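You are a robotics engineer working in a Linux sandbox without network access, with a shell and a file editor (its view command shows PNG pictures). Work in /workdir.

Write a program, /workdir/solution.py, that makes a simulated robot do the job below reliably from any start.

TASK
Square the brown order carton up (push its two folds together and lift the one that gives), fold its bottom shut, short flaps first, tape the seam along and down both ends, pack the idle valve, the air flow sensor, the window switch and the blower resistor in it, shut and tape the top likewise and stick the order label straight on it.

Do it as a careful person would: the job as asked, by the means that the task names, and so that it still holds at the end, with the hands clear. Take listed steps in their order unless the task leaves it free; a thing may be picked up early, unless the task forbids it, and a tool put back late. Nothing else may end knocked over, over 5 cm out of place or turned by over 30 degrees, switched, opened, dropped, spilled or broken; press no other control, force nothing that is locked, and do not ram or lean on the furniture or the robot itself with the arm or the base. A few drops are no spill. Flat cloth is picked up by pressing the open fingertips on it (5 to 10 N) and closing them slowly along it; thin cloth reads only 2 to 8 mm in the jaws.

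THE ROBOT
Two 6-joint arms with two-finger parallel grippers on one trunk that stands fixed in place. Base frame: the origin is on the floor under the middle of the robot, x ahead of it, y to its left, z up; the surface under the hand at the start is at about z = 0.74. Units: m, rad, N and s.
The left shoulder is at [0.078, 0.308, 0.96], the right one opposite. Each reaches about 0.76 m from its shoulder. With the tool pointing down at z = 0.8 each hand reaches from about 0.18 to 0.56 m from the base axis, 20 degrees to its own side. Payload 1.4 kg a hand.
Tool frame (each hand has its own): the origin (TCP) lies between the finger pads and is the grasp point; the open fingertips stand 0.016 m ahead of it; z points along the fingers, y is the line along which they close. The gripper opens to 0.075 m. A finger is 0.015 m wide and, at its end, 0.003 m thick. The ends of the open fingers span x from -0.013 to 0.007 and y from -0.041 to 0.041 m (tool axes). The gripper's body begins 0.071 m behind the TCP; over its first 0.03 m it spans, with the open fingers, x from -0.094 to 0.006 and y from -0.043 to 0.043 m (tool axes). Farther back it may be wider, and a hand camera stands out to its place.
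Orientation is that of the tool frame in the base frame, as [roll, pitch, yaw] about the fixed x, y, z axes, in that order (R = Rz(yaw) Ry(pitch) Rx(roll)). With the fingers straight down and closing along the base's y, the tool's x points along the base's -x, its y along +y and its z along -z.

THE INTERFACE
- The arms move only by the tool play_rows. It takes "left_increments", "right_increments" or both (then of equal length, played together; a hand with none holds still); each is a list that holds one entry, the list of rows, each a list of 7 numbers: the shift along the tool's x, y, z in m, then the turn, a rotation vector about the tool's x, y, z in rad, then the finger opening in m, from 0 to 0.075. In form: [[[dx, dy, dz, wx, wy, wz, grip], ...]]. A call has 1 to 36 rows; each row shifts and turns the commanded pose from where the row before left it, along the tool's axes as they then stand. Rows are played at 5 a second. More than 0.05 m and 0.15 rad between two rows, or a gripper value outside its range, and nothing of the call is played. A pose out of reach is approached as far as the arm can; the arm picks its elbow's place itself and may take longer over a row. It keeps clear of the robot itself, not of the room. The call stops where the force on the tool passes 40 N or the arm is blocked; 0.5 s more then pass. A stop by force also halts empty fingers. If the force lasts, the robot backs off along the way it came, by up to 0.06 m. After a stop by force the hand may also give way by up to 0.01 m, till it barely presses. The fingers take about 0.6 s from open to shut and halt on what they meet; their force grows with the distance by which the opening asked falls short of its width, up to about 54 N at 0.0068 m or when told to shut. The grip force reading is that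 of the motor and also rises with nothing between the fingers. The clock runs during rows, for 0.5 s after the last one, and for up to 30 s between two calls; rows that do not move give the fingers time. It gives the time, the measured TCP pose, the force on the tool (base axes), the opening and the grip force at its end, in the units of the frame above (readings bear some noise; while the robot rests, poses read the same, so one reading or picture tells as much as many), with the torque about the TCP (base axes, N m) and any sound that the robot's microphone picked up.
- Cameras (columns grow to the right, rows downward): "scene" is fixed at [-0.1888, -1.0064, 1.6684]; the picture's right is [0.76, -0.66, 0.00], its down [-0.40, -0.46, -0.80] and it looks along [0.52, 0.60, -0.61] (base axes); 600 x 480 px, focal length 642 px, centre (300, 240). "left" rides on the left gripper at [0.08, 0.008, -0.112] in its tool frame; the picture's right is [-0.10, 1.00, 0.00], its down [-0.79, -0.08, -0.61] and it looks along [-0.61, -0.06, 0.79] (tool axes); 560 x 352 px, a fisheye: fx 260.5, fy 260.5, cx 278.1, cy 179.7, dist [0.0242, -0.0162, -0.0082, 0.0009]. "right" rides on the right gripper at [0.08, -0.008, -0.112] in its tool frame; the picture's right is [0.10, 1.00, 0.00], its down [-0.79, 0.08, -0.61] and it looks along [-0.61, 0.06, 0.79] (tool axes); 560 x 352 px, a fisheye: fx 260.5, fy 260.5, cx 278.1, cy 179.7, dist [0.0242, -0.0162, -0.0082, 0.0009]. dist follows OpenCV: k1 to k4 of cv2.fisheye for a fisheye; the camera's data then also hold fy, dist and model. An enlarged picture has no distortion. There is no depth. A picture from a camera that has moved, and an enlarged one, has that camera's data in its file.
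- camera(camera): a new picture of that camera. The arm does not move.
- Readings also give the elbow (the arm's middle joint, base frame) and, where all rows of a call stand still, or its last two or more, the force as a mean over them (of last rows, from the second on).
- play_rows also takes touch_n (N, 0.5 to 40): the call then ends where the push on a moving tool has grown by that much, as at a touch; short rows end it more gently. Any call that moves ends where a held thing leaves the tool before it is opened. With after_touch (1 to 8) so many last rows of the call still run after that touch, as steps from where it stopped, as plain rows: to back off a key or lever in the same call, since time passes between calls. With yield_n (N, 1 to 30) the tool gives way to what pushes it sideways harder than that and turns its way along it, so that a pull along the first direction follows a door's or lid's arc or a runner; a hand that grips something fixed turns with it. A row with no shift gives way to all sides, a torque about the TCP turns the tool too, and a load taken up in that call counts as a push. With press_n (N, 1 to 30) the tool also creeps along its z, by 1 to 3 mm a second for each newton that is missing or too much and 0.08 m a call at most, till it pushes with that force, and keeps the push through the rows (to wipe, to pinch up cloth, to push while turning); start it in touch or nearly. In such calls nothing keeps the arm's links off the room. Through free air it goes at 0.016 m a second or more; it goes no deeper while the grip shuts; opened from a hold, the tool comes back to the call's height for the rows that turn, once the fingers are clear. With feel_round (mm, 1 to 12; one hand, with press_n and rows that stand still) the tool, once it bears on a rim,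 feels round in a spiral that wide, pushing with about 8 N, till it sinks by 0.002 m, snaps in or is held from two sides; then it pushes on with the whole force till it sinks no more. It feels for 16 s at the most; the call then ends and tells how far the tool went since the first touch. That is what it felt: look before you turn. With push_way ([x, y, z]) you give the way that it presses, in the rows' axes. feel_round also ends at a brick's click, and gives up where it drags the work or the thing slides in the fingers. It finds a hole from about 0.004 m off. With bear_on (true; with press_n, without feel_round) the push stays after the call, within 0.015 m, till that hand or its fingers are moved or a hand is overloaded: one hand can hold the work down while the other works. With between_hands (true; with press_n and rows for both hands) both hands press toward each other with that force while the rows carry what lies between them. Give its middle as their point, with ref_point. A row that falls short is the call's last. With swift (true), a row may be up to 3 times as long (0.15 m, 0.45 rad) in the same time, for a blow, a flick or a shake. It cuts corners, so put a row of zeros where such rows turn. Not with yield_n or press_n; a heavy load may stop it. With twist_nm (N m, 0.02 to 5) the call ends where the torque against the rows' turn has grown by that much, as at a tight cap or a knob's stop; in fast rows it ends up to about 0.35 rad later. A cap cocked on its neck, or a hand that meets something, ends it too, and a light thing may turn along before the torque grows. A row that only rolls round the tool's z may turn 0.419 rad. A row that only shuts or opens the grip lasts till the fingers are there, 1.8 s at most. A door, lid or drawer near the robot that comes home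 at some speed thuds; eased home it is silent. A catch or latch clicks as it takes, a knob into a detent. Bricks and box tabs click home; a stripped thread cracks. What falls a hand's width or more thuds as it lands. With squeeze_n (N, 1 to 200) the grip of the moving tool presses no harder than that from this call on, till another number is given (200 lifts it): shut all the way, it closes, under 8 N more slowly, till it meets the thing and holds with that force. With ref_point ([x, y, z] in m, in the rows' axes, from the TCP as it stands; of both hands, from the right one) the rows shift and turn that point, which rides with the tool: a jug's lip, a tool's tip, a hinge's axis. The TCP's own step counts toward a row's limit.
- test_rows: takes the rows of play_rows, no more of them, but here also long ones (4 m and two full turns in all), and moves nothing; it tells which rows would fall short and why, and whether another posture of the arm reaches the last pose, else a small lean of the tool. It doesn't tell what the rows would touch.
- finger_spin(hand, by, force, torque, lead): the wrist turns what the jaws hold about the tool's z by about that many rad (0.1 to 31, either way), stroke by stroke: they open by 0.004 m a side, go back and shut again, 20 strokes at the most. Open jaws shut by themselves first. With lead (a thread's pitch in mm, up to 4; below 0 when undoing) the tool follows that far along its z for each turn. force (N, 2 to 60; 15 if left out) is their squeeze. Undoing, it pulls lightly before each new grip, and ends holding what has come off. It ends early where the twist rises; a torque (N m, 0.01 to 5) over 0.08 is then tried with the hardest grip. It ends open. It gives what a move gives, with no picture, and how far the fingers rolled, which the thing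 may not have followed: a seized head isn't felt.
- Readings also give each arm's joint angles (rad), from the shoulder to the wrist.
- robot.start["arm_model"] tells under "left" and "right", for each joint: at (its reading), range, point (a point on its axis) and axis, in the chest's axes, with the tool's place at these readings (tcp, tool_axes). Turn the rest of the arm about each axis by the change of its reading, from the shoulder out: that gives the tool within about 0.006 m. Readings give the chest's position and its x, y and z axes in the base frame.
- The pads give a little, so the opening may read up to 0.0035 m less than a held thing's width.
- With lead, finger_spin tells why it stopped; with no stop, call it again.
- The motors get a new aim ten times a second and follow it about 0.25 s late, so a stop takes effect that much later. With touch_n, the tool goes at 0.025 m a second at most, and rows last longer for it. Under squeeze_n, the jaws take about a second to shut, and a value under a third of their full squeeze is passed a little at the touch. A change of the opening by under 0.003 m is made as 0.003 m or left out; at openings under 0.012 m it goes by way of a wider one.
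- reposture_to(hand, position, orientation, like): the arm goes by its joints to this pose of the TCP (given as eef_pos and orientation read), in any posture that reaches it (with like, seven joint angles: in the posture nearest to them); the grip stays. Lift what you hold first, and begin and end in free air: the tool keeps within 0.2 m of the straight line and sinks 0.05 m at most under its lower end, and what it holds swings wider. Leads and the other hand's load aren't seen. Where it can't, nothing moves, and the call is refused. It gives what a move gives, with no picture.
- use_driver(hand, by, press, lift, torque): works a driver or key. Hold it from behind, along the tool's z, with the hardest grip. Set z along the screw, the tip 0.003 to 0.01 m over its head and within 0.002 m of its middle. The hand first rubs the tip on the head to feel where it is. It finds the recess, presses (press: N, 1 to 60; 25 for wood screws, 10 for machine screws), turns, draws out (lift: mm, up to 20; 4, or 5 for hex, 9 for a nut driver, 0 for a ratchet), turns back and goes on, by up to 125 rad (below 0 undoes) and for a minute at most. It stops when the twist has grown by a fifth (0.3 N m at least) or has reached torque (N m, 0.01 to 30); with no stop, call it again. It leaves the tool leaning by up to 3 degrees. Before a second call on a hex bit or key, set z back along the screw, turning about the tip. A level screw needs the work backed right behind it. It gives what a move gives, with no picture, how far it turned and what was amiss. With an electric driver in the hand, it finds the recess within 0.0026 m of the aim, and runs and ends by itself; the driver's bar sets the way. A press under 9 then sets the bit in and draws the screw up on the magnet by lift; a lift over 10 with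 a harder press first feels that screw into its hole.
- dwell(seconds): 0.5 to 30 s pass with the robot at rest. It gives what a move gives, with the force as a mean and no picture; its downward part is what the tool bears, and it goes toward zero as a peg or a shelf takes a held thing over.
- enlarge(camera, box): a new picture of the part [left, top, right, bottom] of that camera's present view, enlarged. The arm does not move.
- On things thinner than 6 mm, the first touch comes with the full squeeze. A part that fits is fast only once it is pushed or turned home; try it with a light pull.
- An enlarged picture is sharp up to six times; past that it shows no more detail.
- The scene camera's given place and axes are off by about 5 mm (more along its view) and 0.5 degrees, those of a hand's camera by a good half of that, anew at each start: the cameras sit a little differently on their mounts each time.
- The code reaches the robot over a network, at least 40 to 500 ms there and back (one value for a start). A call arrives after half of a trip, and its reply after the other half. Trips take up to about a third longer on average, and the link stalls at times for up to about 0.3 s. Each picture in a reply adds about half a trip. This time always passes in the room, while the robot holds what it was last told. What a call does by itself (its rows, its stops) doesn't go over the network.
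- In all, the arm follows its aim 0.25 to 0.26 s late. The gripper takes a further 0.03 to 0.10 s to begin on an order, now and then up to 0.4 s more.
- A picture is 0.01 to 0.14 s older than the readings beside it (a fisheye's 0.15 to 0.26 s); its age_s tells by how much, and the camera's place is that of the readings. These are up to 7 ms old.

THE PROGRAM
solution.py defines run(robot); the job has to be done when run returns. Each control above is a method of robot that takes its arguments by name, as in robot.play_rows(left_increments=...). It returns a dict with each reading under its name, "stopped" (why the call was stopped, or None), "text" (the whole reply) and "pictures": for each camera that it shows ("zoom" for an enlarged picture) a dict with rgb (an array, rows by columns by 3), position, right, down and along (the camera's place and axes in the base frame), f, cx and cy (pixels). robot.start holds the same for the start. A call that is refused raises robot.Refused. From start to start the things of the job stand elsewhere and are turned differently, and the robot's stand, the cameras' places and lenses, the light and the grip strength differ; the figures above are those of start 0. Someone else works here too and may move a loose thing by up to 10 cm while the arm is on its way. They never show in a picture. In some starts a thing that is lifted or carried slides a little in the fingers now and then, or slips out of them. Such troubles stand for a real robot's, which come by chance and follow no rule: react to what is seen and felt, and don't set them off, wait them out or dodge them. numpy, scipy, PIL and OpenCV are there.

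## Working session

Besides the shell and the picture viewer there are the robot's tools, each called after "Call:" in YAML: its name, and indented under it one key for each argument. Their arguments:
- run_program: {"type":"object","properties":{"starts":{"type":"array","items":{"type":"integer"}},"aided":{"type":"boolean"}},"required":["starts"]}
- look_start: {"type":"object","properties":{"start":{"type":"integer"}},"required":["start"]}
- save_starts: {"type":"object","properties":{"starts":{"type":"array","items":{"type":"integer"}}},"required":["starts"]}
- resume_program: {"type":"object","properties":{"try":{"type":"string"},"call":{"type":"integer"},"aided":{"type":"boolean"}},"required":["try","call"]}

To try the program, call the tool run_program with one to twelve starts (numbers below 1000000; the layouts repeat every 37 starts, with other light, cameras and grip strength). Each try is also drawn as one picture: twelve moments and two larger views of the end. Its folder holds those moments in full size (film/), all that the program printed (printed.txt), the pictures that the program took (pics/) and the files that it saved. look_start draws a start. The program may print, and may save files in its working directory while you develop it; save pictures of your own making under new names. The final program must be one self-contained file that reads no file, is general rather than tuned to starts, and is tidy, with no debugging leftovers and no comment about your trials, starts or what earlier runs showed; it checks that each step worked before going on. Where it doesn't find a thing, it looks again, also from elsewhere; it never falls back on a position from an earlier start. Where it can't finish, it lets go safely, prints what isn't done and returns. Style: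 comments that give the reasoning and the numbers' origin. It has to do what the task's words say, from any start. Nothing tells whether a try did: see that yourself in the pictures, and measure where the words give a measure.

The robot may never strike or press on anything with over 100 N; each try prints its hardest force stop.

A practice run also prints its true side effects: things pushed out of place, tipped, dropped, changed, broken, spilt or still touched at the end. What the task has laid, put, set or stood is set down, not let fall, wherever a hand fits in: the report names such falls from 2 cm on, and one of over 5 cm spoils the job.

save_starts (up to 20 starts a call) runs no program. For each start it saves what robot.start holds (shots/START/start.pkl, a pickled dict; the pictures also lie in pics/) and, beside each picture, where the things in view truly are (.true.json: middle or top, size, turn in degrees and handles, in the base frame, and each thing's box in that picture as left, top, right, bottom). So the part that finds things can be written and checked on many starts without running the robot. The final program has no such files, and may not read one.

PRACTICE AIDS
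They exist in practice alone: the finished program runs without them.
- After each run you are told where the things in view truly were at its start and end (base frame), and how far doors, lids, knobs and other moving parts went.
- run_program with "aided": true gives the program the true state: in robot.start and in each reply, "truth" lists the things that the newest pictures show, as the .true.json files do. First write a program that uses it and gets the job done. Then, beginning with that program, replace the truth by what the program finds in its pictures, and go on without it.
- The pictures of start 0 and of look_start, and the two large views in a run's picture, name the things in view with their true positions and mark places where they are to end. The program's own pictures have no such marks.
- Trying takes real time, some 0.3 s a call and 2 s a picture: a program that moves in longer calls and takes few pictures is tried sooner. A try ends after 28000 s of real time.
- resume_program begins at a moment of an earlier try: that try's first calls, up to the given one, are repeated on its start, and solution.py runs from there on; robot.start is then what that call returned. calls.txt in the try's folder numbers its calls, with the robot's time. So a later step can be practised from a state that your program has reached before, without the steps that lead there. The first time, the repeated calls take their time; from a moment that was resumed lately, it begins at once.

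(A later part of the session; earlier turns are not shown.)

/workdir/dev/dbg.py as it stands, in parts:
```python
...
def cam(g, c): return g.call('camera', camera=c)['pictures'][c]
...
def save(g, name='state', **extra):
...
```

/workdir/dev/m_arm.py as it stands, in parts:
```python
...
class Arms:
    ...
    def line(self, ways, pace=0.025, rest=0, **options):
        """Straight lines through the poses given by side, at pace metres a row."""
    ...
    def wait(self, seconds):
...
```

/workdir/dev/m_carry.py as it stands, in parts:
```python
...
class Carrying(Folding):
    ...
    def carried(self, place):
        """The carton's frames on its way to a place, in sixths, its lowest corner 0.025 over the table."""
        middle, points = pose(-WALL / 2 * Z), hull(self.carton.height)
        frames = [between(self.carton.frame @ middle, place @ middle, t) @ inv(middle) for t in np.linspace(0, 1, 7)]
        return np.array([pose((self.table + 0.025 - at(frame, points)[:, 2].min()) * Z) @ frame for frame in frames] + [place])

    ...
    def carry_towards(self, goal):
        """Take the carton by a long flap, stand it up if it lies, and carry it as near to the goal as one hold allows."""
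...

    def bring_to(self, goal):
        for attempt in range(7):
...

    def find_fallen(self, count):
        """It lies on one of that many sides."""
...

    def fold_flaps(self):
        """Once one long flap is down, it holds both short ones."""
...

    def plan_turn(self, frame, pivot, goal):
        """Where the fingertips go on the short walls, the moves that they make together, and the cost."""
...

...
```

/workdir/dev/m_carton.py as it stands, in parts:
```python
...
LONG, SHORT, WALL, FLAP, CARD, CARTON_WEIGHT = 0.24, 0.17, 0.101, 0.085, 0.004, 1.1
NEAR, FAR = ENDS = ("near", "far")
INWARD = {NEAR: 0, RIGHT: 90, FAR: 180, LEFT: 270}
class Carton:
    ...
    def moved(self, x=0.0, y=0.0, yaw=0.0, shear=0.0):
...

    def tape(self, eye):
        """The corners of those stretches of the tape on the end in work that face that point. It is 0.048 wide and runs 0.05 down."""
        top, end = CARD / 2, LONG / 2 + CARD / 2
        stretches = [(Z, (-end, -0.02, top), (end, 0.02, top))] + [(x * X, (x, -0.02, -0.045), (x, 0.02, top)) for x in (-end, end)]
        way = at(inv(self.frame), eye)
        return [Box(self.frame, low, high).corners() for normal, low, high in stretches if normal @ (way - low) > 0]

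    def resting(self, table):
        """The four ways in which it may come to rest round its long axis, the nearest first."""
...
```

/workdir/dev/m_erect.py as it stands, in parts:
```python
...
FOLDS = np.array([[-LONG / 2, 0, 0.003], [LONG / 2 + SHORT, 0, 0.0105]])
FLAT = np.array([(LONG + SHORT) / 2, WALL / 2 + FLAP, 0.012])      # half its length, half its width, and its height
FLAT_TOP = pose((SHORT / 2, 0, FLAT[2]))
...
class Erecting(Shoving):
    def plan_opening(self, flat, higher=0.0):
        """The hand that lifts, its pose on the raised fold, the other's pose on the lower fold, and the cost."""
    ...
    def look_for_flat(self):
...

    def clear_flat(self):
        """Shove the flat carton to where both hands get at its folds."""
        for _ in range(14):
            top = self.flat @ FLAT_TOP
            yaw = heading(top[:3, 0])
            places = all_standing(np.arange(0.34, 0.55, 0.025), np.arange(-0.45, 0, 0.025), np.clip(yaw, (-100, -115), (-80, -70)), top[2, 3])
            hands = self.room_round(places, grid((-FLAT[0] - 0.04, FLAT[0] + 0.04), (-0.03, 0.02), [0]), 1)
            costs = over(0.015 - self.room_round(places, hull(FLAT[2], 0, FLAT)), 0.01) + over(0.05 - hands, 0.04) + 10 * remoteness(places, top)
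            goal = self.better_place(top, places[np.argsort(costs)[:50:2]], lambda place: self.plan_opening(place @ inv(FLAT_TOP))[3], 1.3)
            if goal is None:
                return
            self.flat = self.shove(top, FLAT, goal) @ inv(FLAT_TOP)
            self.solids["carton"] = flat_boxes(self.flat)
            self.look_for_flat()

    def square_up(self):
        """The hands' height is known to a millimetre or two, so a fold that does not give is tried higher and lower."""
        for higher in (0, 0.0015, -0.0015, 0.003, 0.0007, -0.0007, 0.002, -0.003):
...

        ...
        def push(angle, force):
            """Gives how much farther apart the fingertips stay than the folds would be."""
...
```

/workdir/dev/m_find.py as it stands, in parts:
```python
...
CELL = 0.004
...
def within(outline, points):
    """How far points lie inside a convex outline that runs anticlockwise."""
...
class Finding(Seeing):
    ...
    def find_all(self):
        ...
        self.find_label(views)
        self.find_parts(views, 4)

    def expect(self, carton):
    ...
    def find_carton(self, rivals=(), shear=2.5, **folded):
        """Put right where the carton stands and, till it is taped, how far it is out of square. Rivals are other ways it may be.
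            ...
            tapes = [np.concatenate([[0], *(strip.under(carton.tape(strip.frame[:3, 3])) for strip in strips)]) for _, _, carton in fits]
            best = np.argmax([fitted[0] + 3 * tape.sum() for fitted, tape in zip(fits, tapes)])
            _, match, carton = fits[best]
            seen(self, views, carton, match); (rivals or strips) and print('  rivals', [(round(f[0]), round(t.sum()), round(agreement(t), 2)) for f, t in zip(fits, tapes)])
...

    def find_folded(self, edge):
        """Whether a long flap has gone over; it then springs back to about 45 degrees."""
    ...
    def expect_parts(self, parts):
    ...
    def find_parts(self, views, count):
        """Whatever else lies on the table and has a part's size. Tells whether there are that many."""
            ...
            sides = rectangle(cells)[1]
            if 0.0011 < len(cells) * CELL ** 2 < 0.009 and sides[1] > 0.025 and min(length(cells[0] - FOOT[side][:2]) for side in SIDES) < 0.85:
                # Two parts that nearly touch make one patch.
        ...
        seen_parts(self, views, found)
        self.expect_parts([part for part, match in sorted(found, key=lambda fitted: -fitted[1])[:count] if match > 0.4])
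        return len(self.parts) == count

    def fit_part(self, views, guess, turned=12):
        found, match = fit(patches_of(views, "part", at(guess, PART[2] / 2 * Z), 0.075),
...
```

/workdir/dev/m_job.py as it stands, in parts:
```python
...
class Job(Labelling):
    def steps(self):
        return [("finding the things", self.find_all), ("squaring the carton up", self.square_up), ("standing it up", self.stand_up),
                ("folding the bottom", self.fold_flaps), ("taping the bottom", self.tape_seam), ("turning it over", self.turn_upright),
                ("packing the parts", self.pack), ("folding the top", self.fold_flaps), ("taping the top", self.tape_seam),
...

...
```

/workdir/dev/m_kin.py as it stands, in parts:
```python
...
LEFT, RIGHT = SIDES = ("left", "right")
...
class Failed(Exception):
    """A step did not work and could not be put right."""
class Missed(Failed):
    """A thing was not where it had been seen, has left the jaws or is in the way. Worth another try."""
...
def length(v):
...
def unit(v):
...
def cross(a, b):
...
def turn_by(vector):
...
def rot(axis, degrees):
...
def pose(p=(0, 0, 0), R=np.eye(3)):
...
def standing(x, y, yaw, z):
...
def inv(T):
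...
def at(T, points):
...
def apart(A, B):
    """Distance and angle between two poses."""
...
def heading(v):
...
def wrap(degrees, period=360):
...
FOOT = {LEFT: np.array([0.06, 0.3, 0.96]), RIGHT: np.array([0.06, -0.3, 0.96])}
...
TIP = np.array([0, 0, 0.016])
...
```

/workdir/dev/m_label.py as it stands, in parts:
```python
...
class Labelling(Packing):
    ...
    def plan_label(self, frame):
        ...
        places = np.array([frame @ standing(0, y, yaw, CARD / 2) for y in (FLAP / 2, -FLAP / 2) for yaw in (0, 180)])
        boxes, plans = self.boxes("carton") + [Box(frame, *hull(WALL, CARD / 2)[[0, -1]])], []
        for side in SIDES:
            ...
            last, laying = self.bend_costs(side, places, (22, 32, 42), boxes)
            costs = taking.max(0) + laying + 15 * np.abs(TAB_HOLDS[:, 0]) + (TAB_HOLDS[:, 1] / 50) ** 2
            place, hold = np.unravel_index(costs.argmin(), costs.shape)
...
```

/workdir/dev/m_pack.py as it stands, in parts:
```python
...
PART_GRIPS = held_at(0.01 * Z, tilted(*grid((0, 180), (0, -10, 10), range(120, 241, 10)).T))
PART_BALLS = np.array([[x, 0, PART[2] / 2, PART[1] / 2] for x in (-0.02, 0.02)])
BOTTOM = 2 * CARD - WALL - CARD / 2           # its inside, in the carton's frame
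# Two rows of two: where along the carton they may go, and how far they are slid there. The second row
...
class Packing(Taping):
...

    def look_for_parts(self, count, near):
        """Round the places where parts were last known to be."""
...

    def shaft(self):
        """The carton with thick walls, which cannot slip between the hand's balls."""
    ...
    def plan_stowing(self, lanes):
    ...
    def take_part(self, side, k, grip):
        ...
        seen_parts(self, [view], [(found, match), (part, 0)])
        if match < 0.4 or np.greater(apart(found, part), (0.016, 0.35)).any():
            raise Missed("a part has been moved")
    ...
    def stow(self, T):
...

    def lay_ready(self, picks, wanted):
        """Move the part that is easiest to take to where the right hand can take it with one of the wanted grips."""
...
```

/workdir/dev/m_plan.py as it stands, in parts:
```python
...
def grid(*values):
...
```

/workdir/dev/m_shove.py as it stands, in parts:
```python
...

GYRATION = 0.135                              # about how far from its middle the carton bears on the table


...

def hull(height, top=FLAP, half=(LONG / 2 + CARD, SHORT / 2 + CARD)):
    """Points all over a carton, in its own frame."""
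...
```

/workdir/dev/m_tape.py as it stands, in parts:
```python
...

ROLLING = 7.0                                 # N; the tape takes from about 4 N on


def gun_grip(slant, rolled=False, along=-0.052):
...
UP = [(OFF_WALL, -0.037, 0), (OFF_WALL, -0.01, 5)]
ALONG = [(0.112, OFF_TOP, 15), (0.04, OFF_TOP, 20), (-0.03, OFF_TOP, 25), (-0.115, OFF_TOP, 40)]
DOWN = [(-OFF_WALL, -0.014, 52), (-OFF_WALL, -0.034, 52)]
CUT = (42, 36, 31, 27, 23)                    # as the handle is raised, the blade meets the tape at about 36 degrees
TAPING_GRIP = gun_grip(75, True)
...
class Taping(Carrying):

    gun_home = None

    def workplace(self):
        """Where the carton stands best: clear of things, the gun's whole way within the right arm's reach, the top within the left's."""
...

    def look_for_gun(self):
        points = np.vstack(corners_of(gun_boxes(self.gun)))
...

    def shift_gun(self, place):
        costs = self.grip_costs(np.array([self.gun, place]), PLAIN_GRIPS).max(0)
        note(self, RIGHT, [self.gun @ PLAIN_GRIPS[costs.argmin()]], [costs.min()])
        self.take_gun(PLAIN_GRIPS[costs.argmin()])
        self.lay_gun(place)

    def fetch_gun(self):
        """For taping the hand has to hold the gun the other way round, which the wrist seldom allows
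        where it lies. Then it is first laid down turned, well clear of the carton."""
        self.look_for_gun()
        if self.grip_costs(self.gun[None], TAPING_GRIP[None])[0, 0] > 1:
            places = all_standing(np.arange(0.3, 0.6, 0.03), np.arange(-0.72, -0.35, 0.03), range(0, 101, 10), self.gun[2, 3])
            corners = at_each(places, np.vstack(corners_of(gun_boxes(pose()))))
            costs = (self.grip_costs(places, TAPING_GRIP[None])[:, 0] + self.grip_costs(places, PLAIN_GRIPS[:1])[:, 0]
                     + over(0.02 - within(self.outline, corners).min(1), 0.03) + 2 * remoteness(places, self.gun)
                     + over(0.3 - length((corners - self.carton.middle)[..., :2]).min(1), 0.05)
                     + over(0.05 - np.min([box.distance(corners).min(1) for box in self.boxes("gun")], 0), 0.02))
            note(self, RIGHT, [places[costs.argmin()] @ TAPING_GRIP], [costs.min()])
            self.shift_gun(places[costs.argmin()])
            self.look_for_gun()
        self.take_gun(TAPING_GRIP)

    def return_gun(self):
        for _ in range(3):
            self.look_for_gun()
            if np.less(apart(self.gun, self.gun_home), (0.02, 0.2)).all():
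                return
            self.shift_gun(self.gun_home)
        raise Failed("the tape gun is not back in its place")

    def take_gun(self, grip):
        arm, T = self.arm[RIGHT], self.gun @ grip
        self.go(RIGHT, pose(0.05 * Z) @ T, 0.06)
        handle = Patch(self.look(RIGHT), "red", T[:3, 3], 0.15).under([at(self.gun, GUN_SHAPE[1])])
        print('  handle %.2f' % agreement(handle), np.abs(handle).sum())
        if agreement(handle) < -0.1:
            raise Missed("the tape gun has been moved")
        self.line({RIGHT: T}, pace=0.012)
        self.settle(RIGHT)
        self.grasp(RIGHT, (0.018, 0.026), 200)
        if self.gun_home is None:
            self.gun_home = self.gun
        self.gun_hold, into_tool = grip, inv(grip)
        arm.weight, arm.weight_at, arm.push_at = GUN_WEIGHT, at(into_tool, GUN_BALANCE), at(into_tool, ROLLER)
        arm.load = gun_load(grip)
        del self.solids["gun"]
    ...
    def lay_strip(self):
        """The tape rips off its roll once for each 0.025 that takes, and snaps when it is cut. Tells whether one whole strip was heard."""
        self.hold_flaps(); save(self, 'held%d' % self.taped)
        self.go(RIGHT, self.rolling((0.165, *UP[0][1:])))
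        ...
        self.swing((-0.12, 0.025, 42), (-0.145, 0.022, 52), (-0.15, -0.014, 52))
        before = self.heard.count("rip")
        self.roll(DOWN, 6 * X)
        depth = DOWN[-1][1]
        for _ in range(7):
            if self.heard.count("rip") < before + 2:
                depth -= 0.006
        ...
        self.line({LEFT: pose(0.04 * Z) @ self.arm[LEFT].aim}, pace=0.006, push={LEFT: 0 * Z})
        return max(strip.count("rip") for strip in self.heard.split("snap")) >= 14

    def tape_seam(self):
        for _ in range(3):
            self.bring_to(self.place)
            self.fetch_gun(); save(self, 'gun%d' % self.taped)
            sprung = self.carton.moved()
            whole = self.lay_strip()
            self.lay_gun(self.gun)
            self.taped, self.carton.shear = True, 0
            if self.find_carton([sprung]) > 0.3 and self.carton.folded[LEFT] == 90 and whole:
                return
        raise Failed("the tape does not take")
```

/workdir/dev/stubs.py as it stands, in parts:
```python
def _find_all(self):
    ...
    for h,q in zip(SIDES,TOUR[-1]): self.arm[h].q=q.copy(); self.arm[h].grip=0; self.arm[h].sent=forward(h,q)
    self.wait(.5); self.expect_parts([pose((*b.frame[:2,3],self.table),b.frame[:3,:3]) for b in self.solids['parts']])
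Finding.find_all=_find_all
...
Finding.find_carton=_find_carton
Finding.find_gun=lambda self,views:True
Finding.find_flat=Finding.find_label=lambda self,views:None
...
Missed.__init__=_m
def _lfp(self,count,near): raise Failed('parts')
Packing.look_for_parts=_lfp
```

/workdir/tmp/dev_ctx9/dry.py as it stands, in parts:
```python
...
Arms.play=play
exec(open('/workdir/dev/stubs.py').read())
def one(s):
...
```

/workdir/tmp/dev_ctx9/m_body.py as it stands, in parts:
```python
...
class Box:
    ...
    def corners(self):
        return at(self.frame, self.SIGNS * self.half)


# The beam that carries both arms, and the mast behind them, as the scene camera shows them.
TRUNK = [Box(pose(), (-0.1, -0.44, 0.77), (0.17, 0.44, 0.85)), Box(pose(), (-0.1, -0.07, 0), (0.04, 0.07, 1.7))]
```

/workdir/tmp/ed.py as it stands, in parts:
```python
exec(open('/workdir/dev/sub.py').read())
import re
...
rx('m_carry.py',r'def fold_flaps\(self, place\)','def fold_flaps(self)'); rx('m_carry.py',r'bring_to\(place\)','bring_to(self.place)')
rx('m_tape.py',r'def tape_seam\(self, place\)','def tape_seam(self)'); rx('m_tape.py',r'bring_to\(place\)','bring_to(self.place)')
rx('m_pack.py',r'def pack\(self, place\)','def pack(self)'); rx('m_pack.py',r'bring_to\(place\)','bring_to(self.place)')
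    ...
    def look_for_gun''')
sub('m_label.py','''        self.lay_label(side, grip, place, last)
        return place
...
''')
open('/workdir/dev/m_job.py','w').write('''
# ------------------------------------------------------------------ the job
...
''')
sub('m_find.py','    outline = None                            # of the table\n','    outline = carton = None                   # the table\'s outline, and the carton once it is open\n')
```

```bash
cd /workdir; cp -r dev tmp/dev_ctx10; cat dev/sub.py; python3 - <<'E'
exec(open('/workdir/dev/sub.py').read())
# ---- shoving, generic
s=open('dev/m_shove.py').read()
s=s[:s.index('def hull(')].replace('''GYRATION = 0.135                              # about how far from its middle the carton bears on the table
''','''GYRATION = 0.135                              # about how far from its middle the carton bears on the table
''')+'''def hull(height, top=FLAP):
    """The carton as one box in its own frame."""
    return Box(pose(), (-LONG / 2 - CARD, -SHORT / 2 - CARD, -height), (LONG / 2 + CARD, SHORT / 2 + CARD, top))


def remoteness(frames, goal):
    """About how far the corners of cartons lie from the goal's. Half a turn changes nothing."""
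    return length(frames[..., :2, 3] - goal[:2, 3]) + 0.15 * np.arccos(np.abs(frames[..., :3, 0] @ goal[:3, 0]).clip(0, 1))


class Shoving(Finding):

    def room_round(self, frames, thing, overhang=0.02, boxes=None):
        """How clear of the other things and of the table's edge a box would be in each frame."""
        points = at_each(frames, thing.points())
        return np.min([box.distance(points).min(1) for box in boxes or self.boxes("carton")]
                      + [within(self.outline, points).min(1) + overhang], 0)

    def better_place(self, frame, places, cost_at, gain):
        """The nearby place that makes the next step easiest, if it gains that much over the present one."""
        now = cost_at(frame)
        costs = [cost_at(place) + 3 * remoteness(place, frame) for place in places if now > gain]
        print('  cost here %.1f best %.1f' % (now, min(costs, default=now)))
        return places[np.argmin(costs)] if min(costs, default=now) < now - gain else None

    def shove_carton(self, goal):
        carton = self.carton
        carton.frame = self.shove(carton.frame, hull(carton.height, 0).placed(carton.frame), GYRATION, goal, self.solids["carton"])
        self.find_carton()

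    def plan_shove(self, side, edge, inward, depth, moves, boxes):
        """The pose in which the shut fingers reach that deep past a point of an upper edge, and its cost."""
        R = attitudes(side, edge, range(-30, 61, 10), range(-60, 61, 15), range(-100, 101, 25))
        R = R[(rise(R, -inward) > -35) & (rise(R, Z) > 15)]
        tips, ridges = (ends @ np.swapaxes(R, 1, 2) for ends in (RIDGE_START, RIDGE_WAY))
        lowest = tips[..., 2].min(1, keepdims=True)
        under = np.concatenate([tips, tips + ridges * ((lowest + depth - tips[..., 2]) / ridges[..., 2]).clip(0)[..., None]], 1)
        foremost = under[np.arange(len(R)), (under @ inward).argmax(1)]
        options = pose(edge - np.c_[foremost[:, :2], lowest + depth], R)
        return self.easiest(side, options, [pose(-0.018 * inward), *moves], boxes, over(10 - rise(R, -inward), 45),
                            touching=4, opening=0, alone=True)

    def shove(self, frame, thing, gyration, goal, own):
        """One push with a fingertip on a side of a box, towards the goal and with a second push in mind. frame lies at the
        thing's balance; own are its boxes among the solids. Gives the frame that should result."""
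        boxes, shape = [box for box in self.boxes() if box not in own], thing.placed(inv(frame))
        depth, stride, pushes = min(2 * thing.half[2], 0.03), gyration / 27, []
        for turn, aside in product(INWARD.values(), np.linspace(-0.8, 0.8, 5)):
            inward, along = rot(Z, turn).T[:2]
            spot = at(shape.frame, (aside * along - inward + Z) * shape.half)
            # With dry friction it slides along the push and turns by the push's leverage.
            step = pose(stride * inward, turn_by(stride * cross(spot, inward) * Z / gyration ** 2))
            where = at(frame, spot), frame[:3, :3] @ inward, depth
            cost, side = min((self.plan_shove(side, *where, [], boxes)[1], side) for side in SIDES)
            if cost < 4 and min(box.distance(where[0] - 0.018 * where[1] - depth * Z) for box in boxes) > 0.008:
                pushes += [(cost, side, where, np.array([np.linalg.matrix_power(step, k) for k in range(0, count, 2)]))
                           for count in range(3, 20, 2)]
        if not pushes:
            return frame
        ease, steps = np.array([push[0] for push in pushes]) / 100, np.array([push[3][-1] for push in pushes])
        first = remoteness(frame @ steps, goal)
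        second = (remoteness((frame @ steps)[:, None] @ steps, goal) + ease + 0.015).min(1)
        wanted = min(0.03, self.room_round(frame[None], shape, 0.05, boxes)[0])
        costs = 0.25 * first + np.minimum(first, second) + over(wanted - self.room_round(frame @ steps, shape, 0.05, boxes), 0.08)
        plans = []
        for k in np.argsort(costs + ease)[:12]:
            _, side, where, way = pushes[k]
            moves = frame @ way @ inv(frame)
            T, cost = self.plan_shove(side, *where, moves[-1:], boxes)
            plans.append((costs[k] + cost / 100 + over(cost - 4, 10), side, where[1], T, moves, cost))
        _, side, inward, T, moves, cost = min(plans, key=lambda plan: plan[0])
        note(self, side, [T], [cost, 1000 + 1000 * remoteness(frame, goal), 1000 + 1000 * remoteness(moves[-1] @ frame, goal)])
        print('  shove from', frame[:2, 3].round(3), round(heading(frame[:3, 0])), 'to', (moves[-1] @ frame)[:2, 3].round(3), round(heading((moves[-1] @ frame)[:3, 0])), 'goal', goal[:2, 3].round(3), round(heading(goal[:3, 0])))
        off = pose(-0.018 * inward) @ T
        self.make_room(side)
        self.go(side, pose(0.03 * Z) @ off, 0)
        self.line({side: off}, pace=0.008, push={side: -Z * (thing.half[2] < 0.02)})       # by a low thing it slides on the table
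        self.line({side: list(moves @ T)}, pace=0.008)
        self.line({side: [moves[-1] @ off, pose(0.03 * Z) @ moves[-1] @ off]}, pace=0.012, push={side: 0 * Z})
        return moves[-1] @ frame
'''
open('dev/m_shove.py','w').write(s)
sub('m_body.py','''        return at(self.frame, self.SIGNS * self.half)
''','''        return at(self.frame, self.SIGNS * self.half)

    def points(self):
        return at(self.frame, grid(*(np.linspace(-1, 1, count) for count in (7, 5, 4))) * self.half)

    def placed(self, frame):
        return Box(frame @ self.frame, -self.half, self.half)
''')
# ---- carry
s=open('dev/m_carry.py').read()
a=s.index('    def bring_to('); b=s.index('    def find_fallen(')
s=s[:a]+'''    def move_towards(self, goal):
        if self.packed or self.carton.folded[RIGHT]:              # too heavy to hang by a flap, or without a standing one
            return self.shove_carton(goal)
        try:
            self.carry_towards(goal)
            self.find_carton(shear=5)
        except Missed:
            self.find_fallen(2)

'''+s[b:]
a=s.index('    def fold_flaps('); b=s.index('    def plan_turn(')
s=s[:a]+s[b:]
s=s.replace('pose(-WALL / 2 * Z), hull(self.carton.height)\n','pose(-WALL / 2 * Z), hull(self.carton.height).corners()\n')
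open('dev/m_carry.py','w').write(s)
# ---- tape
s=open('dev/m_tape.py').read()
a=s.index('    def workplace('); b=s.index('    def look_for_gun(')
s=s[:a]+'''    def taping_costs(self, frames):
        """How hard the taping is with the carton in each frame. The left arm has to pass the gun on the
        seam's left, so the seam points about at its shoulder, and the right arm must not come round the far end."""
        left, right = (np.linalg.inv(frames) @ (*FOOT[side], 1) for side in SIDES)
        costs = over(length(left[:, :2]) - 0.62, 0.06) + over(-left[:, 1], 0.07) + over(right[:, 0] + 0.1, 0.04)
        poses = frames[costs < 30, None] @ [gun_at(*station) @ TAPING_GRIP for station in UP + ALONG[::3] + DOWN + OUTERMOST]
        costs[costs < 30] += self.strain(RIGHT, poses, self.boxes("carton", "gun"), opening=0.022, alone=True, load=gun_load(TAPING_GRIP)[2:])[1].max(1)
        return np.minimum(costs, 30) + over(0.07 - self.room_round(frames, hull(self.carton.height)), 0.035)

    def working_costs(self, frames):
        """The same, if the carton drifts as it does while its flaps are folded: by some 0.02 and 6 degrees."""
        return np.mean([self.taping_costs(frames @ standing(0, y, yaw, 0)) for y, yaw in product((-0.015, 0.015), (-4, 8))], 0)

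    def workplace(self):
        """Where the carton stands best, and the cost there."""
        places = self.places(range(-80, 1, 5))[0]
        places = places[np.argsort(self.taping_costs(places))[:300]]
        costs = self.working_costs(places) + 2 * remoteness(places, self.carton.frame)
        note(self, RIGHT, [places[costs.argmin()] @ gun_at(*UP[0]) @ TAPING_GRIP], [costs.min()])
        return places[costs.argmin()], costs.min()

    def to_workplace(self, costs_of):
        for attempt in range(9):
            now = costs_of(self.carton.frame[None])[0] if self.carton.frame[2, 2] > 0.5 else np.inf
            print('  work cost %.1f' % now)
            if now < 1.2:
                return
            goal, best = self.workplace()
            if now < 1.2 * best + 0.8 + 0.3 * attempt:
                return
            self.move_towards(goal)
        raise Failed("the carton cannot be brought within reach")

    def fold_flaps(self):
        """Once one long flap is down, it holds both short ones."""
        for attempt in range(5):
            if self.carton.folded[RIGHT]:
                self.stroke_flap(LEFT)
                if self.find_folded(LEFT):
                    return
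                continue
            self.to_workplace(self.working_costs)
            for edge in ENDS:
                self.stroke_flap(edge)
                self.find_carton(**{edge: 60})
            self.squeeze_crease(FAR, 160, 4 + 5 * attempt)
            self.find_carton(far=90)
            self.to_workplace(self.working_costs)
            save(self, 'short%d' % self.packed)
            self.stroke_flap(RIGHT, hold=True)
            if self.find_folded(RIGHT):
                self.carton.folded[NEAR] = 85
        raise Failed("the long flaps do not fold")

'''+s[b:]
open('dev/m_tape.py','w').write(s)
sub('m_tape.py','(-0.115, OFF_TOP, 40)]','(-0.118, OFF_TOP, 40)]')
sub('m_tape.py','''CUT = (42''','''OUTERMOST = [(0.165, -0.037, 0), (0.138, 0.025, 12), (-0.15, 0.022, 52), (-0.137, -0.06, 52), (-0.142, -0.06, 27), (-0.17, -0.04, 32)]
CUT = (42''')
s=open('dev/m_tape.py').read()
a=s.index('    def shift_gun('); b=s.index('    def take_gun(')
s=s[:a]+'''    def shift_gun(self, place):
        costs = self.grip_costs(np.array([self.gun, place]), PLAIN_GRIPS).max(0)
        note(self, RIGHT, [self.gun @ PLAIN_GRIPS[costs.argmin()]], [costs.min()])
        self.take_gun(PLAIN_GRIPS[costs.argmin()])
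        self.lay_gun(place)
        self.look_for_gun()

    def shifting_costs(self, places):
        """How hard it is to lay the gun in each place, with a grip that also suits it where it lies."""
        taking = self.grip_costs(self.gun[None], PLAIN_GRIPS)[0]
        best = np.argsort(taking)[:3]
        return np.maximum(self.grip_costs(places, PLAIN_GRIPS[best]), taking[best]).min(1)

    def lay_gun_ready(self):
        """For taping the hand has to hold the gun the other way round, which the wrist seldom allows where it lies.
        So it is first laid down turned, well clear of the carton. If its handle is out of reach, a push on its nose swings that in."""
        for _ in range(3):
            if self.shifting_costs(self.gun[None])[0] > 3.5:
                nose, turn = self.solids["gun"][1], wrap(heading(self.gun[:3, 3] - FOOT[RIGHT]) - heading(self.gun[:3, 0]))
                self.shove(self.gun, nose, 0.06, self.gun @ standing(0, 0, np.clip(turn, -35, 35), 0), [nose])
                self.look_for_gun()
        places = all_standing(np.arange(0.27, 0.6, 0.03), np.arange(-0.78, -0.35, 0.03), range(0, 101, 10), self.gun[2, 3])
        corners = at_each(places, np.vstack(corners_of(gun_boxes(pose()))))
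        room = {name: np.min([box.distance(corners).min(1) for box in boxes], 0) for name, boxes in self.solids.items() if boxes and name != "gun"}
        costs = (self.grip_costs(places, TAPING_GRIP[None])[:, 0] + self.shifting_costs(places) + 2 * remoteness(places, self.gun)
                 + over(0.02 - within(self.outline, corners).min(1), 0.03) + over(0.17 - room["carton"], 0.06)
                 + over(0.05 - np.min([*room.values()], 0), 0.02))
        note(self, RIGHT, [places[costs.argmin()] @ TAPING_GRIP], [costs.min()])
        self.shift_gun(places[costs.argmin()])

    def fetch_gun(self):
        self.look_for_gun()
        if self.grip_costs(self.gun[None], TAPING_GRIP[None])[0, 0] > 1.5:
            self.lay_gun_ready()
        self.take_gun(TAPING_GRIP)

    def return_gun(self):
        """To where it lay, or as near to that as the arm reaches."""
        places = self.gun_home @ all_standing((0, -0.02, 0.02), (0, -0.02, 0.02), (0, -10, 10, -20, 20), 0)
        self.look_for_gun()
        for _ in range(3):
            place = places[(self.shifting_costs(places) + 20 * remoteness(places, self.gun_home)).argmin()]
            if np.less(apart(self.gun, place), (0.012, 0.1)).all():
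                return
            self.shift_gun(place)
        raise Failed("the tape gun is not back in its place")

'''+s[b:]
s=s.replace('''        if self.gun_home is None:
            self.gun_home = self.gun
''','').replace('''    gun_home = None

''','')
a=s.index('    def tape_seam(')
s=s[:a]+'''    def tape_seam(self):
        for _ in range(3):
            self.to_workplace(self.taping_costs)
            self.fetch_gun(); save(self, 'gun%d' % self.packed)
            sprung, whole = self.carton.moved(), False
            try:
                whole = self.lay_strip()
                self.lay_gun(self.gun)
            except Missed as trouble:
                print('MISSED', trouble)
                self.let_go()
            if self.find_carton([sprung]) > 0.3 and self.carton.folded[LEFT] == 90 and whole:
                self.taped, self.carton.shear = True, 0
                return
        raise Failed("the tape does not take")
'''
s=s.replace("save(self, 'held%d' % self.taped)","save(self, 'held%d' % self.packed)").replace('''        before = self.heard.count("rip")
''','''        wanted = max(self.heard.count("rip") + 2, RIPS)
''').replace('''< before + 2:''','''< wanted:''').replace('''split("snap")) >= 14''','''split("snap")) >= RIPS''').replace('''takes from about 4 N on
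''','''takes from about 4 N on
RIPS = 14                                     # one for each 0.025 of tape that takes: two on each end and ten along the seam
''').replace('''"""The tape rips off its roll once for each 0.025 that takes, and snaps when it is cut.''','''"""The tape rips off its roll as it takes, and snaps when it is cut.''')
open('dev/m_tape.py','w').write(s)
# ---- finding
sub('m_find.py','''        self.find_parts(views, 4)
''','''        self.gun_home = self.gun
        if not self.find_parts(views, 4) and not self.look_for_parts(4, self.parts + [self.label]):
            raise Failed("not all four parts are in sight")
''')
sub('m_find.py',"if 0.0011 < len(cells) * CELL ** 2 < 0.009 and sides[1] > 0.025 and","if 0.0006 < len(cells) * CELL ** 2 < 0.009 and (sides > (0.04, 0.016)).all() and")
sub('m_find.py',"[:count] if match > 0.4])","[:count] if match > 0.2])")
sub('m_find.py',"""            best = np.argmax([fitted[0] + 3 * tape.sum() for fitted, tape in zip(fits, tapes)])
""","""            scores = np.array([fitted[0] + tape.sum() for fitted, tape in zip(fits, tapes)])
            best = scores.argmax() if scores.max() > scores[0] + 0.012 * abs(fits[0][0]) else 0
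""")
s=open('dev/m_carton.py').read()
a=s.index('    def tape('); b=s.index('    def resting(')
s=s[:a]+'''    def tape(self, eye):
        """The corners of the tape along the seam, which is 0.048 wide, unless that point sees it only edge on or from behind."""
        strip = Box(self.frame, (-LONG / 2, -0.02, CARD / 2), (LONG / 2, 0.02, CARD / 2))
        return [strip.corners()] if unit(at(inv(self.frame), eye))[2] > 0.25 else []

'''+s[b:]
open('dev/m_carton.py','w').write(s)
s=open('dev/m_pack.py').read()
a=s.index('    def look_for_parts('); b=s.index('    def shaft(')
lfp=s[a:b]; open('dev/m_pack.py','w').write(s[:a]+s[b:])
sub('m_find.py','    def fit_part(',lfp+'    def fit_part(')
sub('m_label.py','Box(frame, *hull(WALL, CARD / 2)[[0, -1]])','hull(WALL, CARD / 2).placed(frame)')
E
grep -n "hull(\|bring_to\|self.place\b" dev/m_*.py | cut -c1-200
```

```text
def sub(f,a,b,n=1):
    s=open('/workdir/dev/'+f).read(); assert a in s,(f,a); assert n!=1 or s.count(a)==1,('many',f,a); open('/workdir/dev/'+f,'w').write(s.replace(a,b))
dev/m_carry.py:9:        room = self.room_round(frames, hull(self.carton.height))
dev/m_carry.py:14:        middle, points = pose(-WALL / 2 * Z), hull(self.carton.height).corners()
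dev/m_carry.py:46:                cramped = over(0.025 - self.room_round(frames[1:], hull(carton.height), 1).min(), 0.015)
dev/m_carry.py:141:        return self.plan_turn(frame, *self.onto_side(frame))[2] + over(0.06 - self.room_round(frame[None], hull(self.carton.height))[0], 0.04)
dev/m_erect.py:67:            costs = over(0.015 - self.room_round(places, hull(FLAT[2], 0, FLAT)), 0.01) + over(0.05 - hands, 0.04) + 10 * remoteness(places, top)
dev/m_label.py:40:        boxes, plans = self.boxes("carton") + [hull(WALL, CARD / 2).placed(frame)], []
dev/m_pack.py:80:        others = [box for box in self.boxes() if box is not self.solids["parts"][k]] + [Box(self.carton.frame, *hull(WALL)[[0, -1]])]
dev/m_pack.py:110:            self.bring_to(self.place)
dev/m_shove.py:16:def hull(height, top=FLAP):
dev/m_shove.py:43:        carton.frame = self.shove(carton.frame, hull(carton.height, 0).placed(carton.frame), GYRATION, goal, self.solids["carton"])
dev/m_tape.py:44:        return np.minimum(costs, 30) + over(0.07 - self.room_round(frames, hull(self.carton.height)), 0.035)
```

```bash
cd /workdir; python3 - <<'E'
exec(open('/workdir/dev/sub.py').read())
s=open('dev/m_erect.py').read()
a=s.index('    def clear_flat('); b=s.index('    def square_up(')
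s=s[:a]+'''    def clear_flat(self):
        """Shove the flat carton to where both hands get at its folds."""
        card, hands = Box(pose(), -FLAT, FLAT * (1, 1, 0)), Box(pose(), (-FLAT[0] - 0.04, -0.03, 0), (FLAT[0] + 0.04, 0.02, 0))
        for attempt in range(12):
            top = self.flat @ FLAT_TOP
            yaw = heading(top[:3, 0])
            places = all_standing(np.arange(0.36, 0.55, 0.025), np.arange(-0.45, 0, 0.025), np.clip(yaw, (-100, -115), (-80, -70)), top[2, 3])
            costs = over(0.015 - self.room_round(places, card), 0.01) + over(0.05 - self.room_round(places, hands, 1), 0.04) + 10 * remoteness(places, top)
            goal = self.better_place(top, places[np.argsort(costs)[:50:2]], lambda place: self.plan_opening(place @ inv(FLAT_TOP))[3], 1.3 + 0.2 * attempt)
            if goal is None:
                return
            self.flat = self.shove(top, card.placed(top), GYRATION, goal, self.solids["carton"]) @ inv(FLAT_TOP)
            self.solids["carton"] = flat_boxes(self.flat)
            self.look_for_flat()
            print('  flat now', (self.flat @ FLAT_TOP)[:2, 3].round(3), round(heading(self.flat[:3, 0])))

'''+s[b:]
open('dev/m_erect.py','w').write(s)
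sub('m_tape.py','''    def fetch_gun(self):''','''    def clear_gun(self):
        """It is picked up early if it cramps the hand that lifts the fold."""
        if self.plan_opening(self.flat)[3] > 1.3 and min(box.distance(at(self.flat, FOLDS[1])) for box in self.solids["gun"]) < 0.12:
            self.look_for_gun()
            self.lay_gun_ready()

    def fetch_gun(self):''')
s=open('dev/m_pack.py').read()
a=s.index('    def lay_ready(')
s=s[:a]+'''    def pick_costs(self):
        """By side, part and grip."""
        return np.array([[self.part_costs(side, part[None], PART_GRIPS, k)[0] for k, part in enumerate(self.parts)] for side in SIDES])

    def turn_part(self, k):
        """Far out the hand has to lean, so the jaws only get round a part that points towards it. Another is first pushed round."""
        part, box = self.parts[k], self.solids["parts"][k]
        places = part @ all_standing((-0.02, 0, 0.02), (-0.02, 0, 0.02), range(-80, 81, 20), 0)
        costs = np.min([self.part_costs(side, places, PART_GRIPS[::2], k).min(1) for side in SIDES], 0)
        self.shove(part, box, PART_GYRATION, places[(costs + 10 * remoteness(places, part)).argmin()], [box])
        if not self.look_for_parts(len(self.parts), self.parts):
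            raise Missed("a part is not in sight")

    def lay_ready(self, k, wanted, site):
        """Move a part to where it is clear of the carton's site, and the right hand can take it with one of the wanted grips."""
        picks = self.pick_costs()[:, k]
        if picks.min() > 5 + self.laid_ready:
            return self.turn_part(k)
        side, picks = SIDES[picks.min(1).argmin()], picks[picks.min(1).argmin()]
        first, second = np.argsort(picks)[:10], np.argsort(wanted)[:4]
        places = all_standing(np.arange(0.2, 0.6, 0.03), np.arange(-0.5, 0.3, 0.03), range(0, 360, 20), self.table)
        others = [box for box in self.boxes() if box is not self.solids["parts"][k]] + [hull(self.carton.height).placed(self.carton.frame)]
        places = places[np.min([box.distance(places[:, :3, 3]) for box in others] + [within(self.outline, places[:, :3, 3])], 0) > 0.055]
        setting = self.part_costs(side, places, PART_GRIPS[first], k) + picks[first]
        costs = (setting.min(1) + (self.part_costs(RIGHT, places, PART_GRIPS[second], k) + wanted[second]).min(1)
                 + over(0.1 - hull(self.carton.height).placed(site).distance(places[:, :3, 3]), 0.035))
        best = (costs + remoteness(places, self.parts[k])).argmin()
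        grip = PART_GRIPS[first[setting[best].argmin()]]
        note(self, side, [places[best] @ grip], [costs[best] - wanted.min()])
        self.take_part(side, k, grip)
        self.set_down(side, [pose(z * Z) @ places[best] @ grip for z in (0.05, 0.001)])
        self.expect_parts(self.parts + [places[best]])

    def pack_next(self):
        """Stow a part, or lay the one ready that is easiest to take."""
        poses, wanted = self.plan_stowing(LANES[(LANES * self.last_lane < 0) | (self.packed % 2 == 0)])
        picks = self.pick_costs()
        costs = picks[SIDES.index(RIGHT)] + wanted
        k, grip = np.unravel_index(costs.argmin(), costs.shape)
        if costs.min() > wanted.min() + 2.5 + self.laid_ready:
            self.laid_ready += 1
            return self.lay_ready(picks.min((0, 2)).argmin(), wanted, self.carton.frame)
        note(self, RIGHT, [poses[grip]], [costs.min() - wanted.min()])
        self.take_part(RIGHT, k, PART_GRIPS[grip])
        self.stow(poses[grip])
        self.packed, self.laid_ready, self.last_lane = self.packed + 1, 0, at(inv(self.carton.frame) @ poses[grip], TIP)[1]
        self.find_carton(); TRACE and (cam(self, RIGHT), parts_true(self))

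    def handle_part(self, action, *arguments):
        """After a mishap the parts are looked for anew."""
        known = list(self.parts)
        try:
            action(*arguments)
        except Missed as trouble:
            print('MISSED', trouble)
            lost = [pose(arm.tip) for arm in self.arm.values() if arm.held and not arm.holding]
            inside = hull(WALL, 0.3).placed(self.carton.frame).distance(self.arm[RIGHT].tip) < 0.03
            self.let_go()
            self.find_carton()
            if not self.look_for_parts(4 - self.packed, known + lost):
                if not (self.taped and inside) or len(self.parts) < 3 - self.packed:
                    raise Failed("a part is not in sight")
                self.packed += 1              # it has fallen into the carton

    def stand_up(self):
        """Parts that lie where the carton has to stand are first moved aside."""
        self.solids["parts"] = []
        site, ideal = self.workplace()
        self.expect_parts(self.parts)
        for _ in range(4):
            if self.workplace()[1] < ideal + 2:
                break
            k = hull(self.carton.height).placed(site).distance(np.array(self.parts)[:, :3, 3]).argmin()
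            self.handle_part(self.lay_ready, k, 1 + PART_GRIPS[:, 2, 2], site)
        self.to_workplace(self.working_costs)

    def pack(self):
        if not self.packed:
            self.to_workplace(self.working_costs)
        for _ in range(30):
            if self.packed == 4:
                return
            self.handle_part(self.pack_next)
        raise Failed("not all parts can be packed")
'''
s=s.replace("if match < 0.4 or np","if match < 0.2 or np").replace('''BOTTOM = 2''','''PART_GYRATION = length(PART[:2]) / 12 ** 0.5
BOTTOM = 2''')
open('dev/m_pack.py','w').write(s)
sub('m_label.py',"costs = taking.max(0) + laying + 15","laying += over(length(places[:, None, :2, 3] - FOOT[other(side)][:2]) - 0.62, 0.04)       # the other hand has to help\n            costs = taking.max(0) + laying + 15")
sub('m_job.py','''("squaring the carton up", self.square_up), ("standing it up", self.stand_up),
                ("folding the bottom", self.fold_flaps),''','''("making room", self.clear_gun), ("squaring the carton up", self.square_up),
                ("standing it up", self.stand_up), ("folding the bottom", self.fold_flaps),''')
s=open('dev/stubs.py').read()
s=s.replace("Finding.find_gun=lambda self,views:True","""def _fg(self,views): self.solids['gun']=gun_boxes(self.gun); return True
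Finding.find_gun=_fg
_shove=Shoving.shove
def _sh(self,frame,thing,gyr,goal,own):
    r=_shove(self,frame,thing,gyr,goal,own); LOG.append('SHOVE%d'%(100*gyr))
    if frame is self.gun: self.gun=r
    self.expect_parts([r if p is frame else p for p in self.parts]); return r
Shoving.shove=_sh""").replace("def _lfp(self,count,near): raise Failed('parts')\nPacking.look_for_parts=_lfp","""def _lfp(self,count,near):
    if len(self.parts)<count: raise Failed('parts')
    return True
Finding.look_for_parts=_lfp""").replace("self.wait(.5); self.expect","self.gun_home=self.gun; self.wait(.5); self.expect")
open('dev/stubs.py','w').write(s)
E
cat > tmp/t4.py <<'E'
exec(open('tmp/sv.py').read().split("if __name__=='__main__':\n    ims")[0])
for s in (24,27):
    g,views=survey_of('runs/078_start%d'%s); g.solids={'trunk':TRUNK}; g.table=.74; g.survey=lambda:views; g.find_all()
    os.chdir('runs/078_start%d'%s); del g.survey; save(g,'found'); os.chdir('/workdir')
E
python3 tmp/t4.py; python3 tmp/worlds3.py; dev/go.sh ''; time OVER=3.8 timeout 560 python3 dev/dry.py 2 4 5 29 25 27 23 10
```

```text
  gun match 0.96 [ 0.49  -0.587  0.756]
  parts [29] 0.715 0.174 y-45 m0.63 | 0.567 0.040 y24 m0.62 | 0.501 0.202 y-60 m0.61 | 0.467 0.076 y70 m0.60
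SAVED found after call 29 t=0
  gun match 0.90 [ 0.652 -0.513  0.773]
  parts [58] 0.518 0.221 y-73 m0.85 | 0.524 0.380 y53 m0.66 | 0.685 0.083 y25 m0.67 | 0.377 0.369 y38 m0.36
SAVED found after call 58 t=0
[1, 2, 3, 4, 5, 7, 8, 9, 10, 11, 12, 17, 20, 23, 24, 25, 27, 28, 29, 30, 36]
2: SHOVE13, SHOVE13 => ok (sim 1172 cpu 70)
4: SHOVE13, workplR 5.4, SHOVE13, SHOVE13, SHOVE2, shoveR 5.4, SHOVE2, SHOVE2, SHOVE2, SHOVE2, SHOVE2, lay_reR 10.9 => ok (sim 1319 cpu 86)
5: SHOVE13, SHOVE6, shoveR 107.5, MISSED(right arm cannot reach in fetch_gun>lay_gun_ready>_sh>shove), shoveR 107.5, MISSED(right arm cannot reach in fetch_gun>lay_gun_ready>_sh>shove), shoveR 107.5, MISSED(right arm cannot reach in fetch_gun>lay_gun_ready>_sh>shove), shoveR 107.5, MISSED(right arm cannot reach in fetch_gun>lay_gun_ready>_sh>shove) => FAILED the right arm cannot reach in persist>tape_seam>fetch_gun>lay_gun_ready>_sh>shove>line (sim 465 cpu 29)
29: SHOVE13, workplR 4.0, workplR 4.0, SHOVE13, SHOVE13, SHOVE2, SHOVE2, SHOVE2, SHOVE2, SHOVE2, SHOVE2, SHOVE2, SHOVE2, SHOVE2, SHOVE2, SHOVE2, SHOVE2, SHOVE2, SHOVE2, SHOVE2, SHOVE2, SHOVE2, SHOVE2, SHOVE2, SHOVE2, SHOVE2, SHOVE2, SHOVE2, SHOVE2, SHOVE2, SHOVE2 => FAILED not all parts can be packed in persist>pack (sim 696 cpu 63)
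25: SHOVE13, SHOVE13, workplR 4.1, squeezR 3.9, SHOVE13, SHOVE13, SHOVE2, lay_reL 7.3, MISSED(left arm finds no clear way in pack_next>lay_ready>set_down) => FAILED parts in persist>pack>handle_part>_lfp (sim 816 cpu 71)
27: squeezR 4.2, SHOVE13, SHOVE13, SHOVE2, lay_reL 7.9 => ok (sim 1224 cpu 72)
23: SHOVE13, SHOVE13, SHOVE13, SHOVE13, SHOVE13 => ok (sim 1219 cpu 65)
10: lay_guR 6.5, SHOVE13, SHOVE13, SHOVE13, SHOVE13, SHOVE13, SHOVE13, SHOVE13, SHOVE13, SHOVE13, SHOVE13, SHOVE13, SHOVE13, open_cR 23.8, open_cL 23.8, SHOVE13, SHOVE13 => ok (sim 1412 cpu 82)
real	5m3.958s
user	8m38.598s
sys	0m15.438s
```

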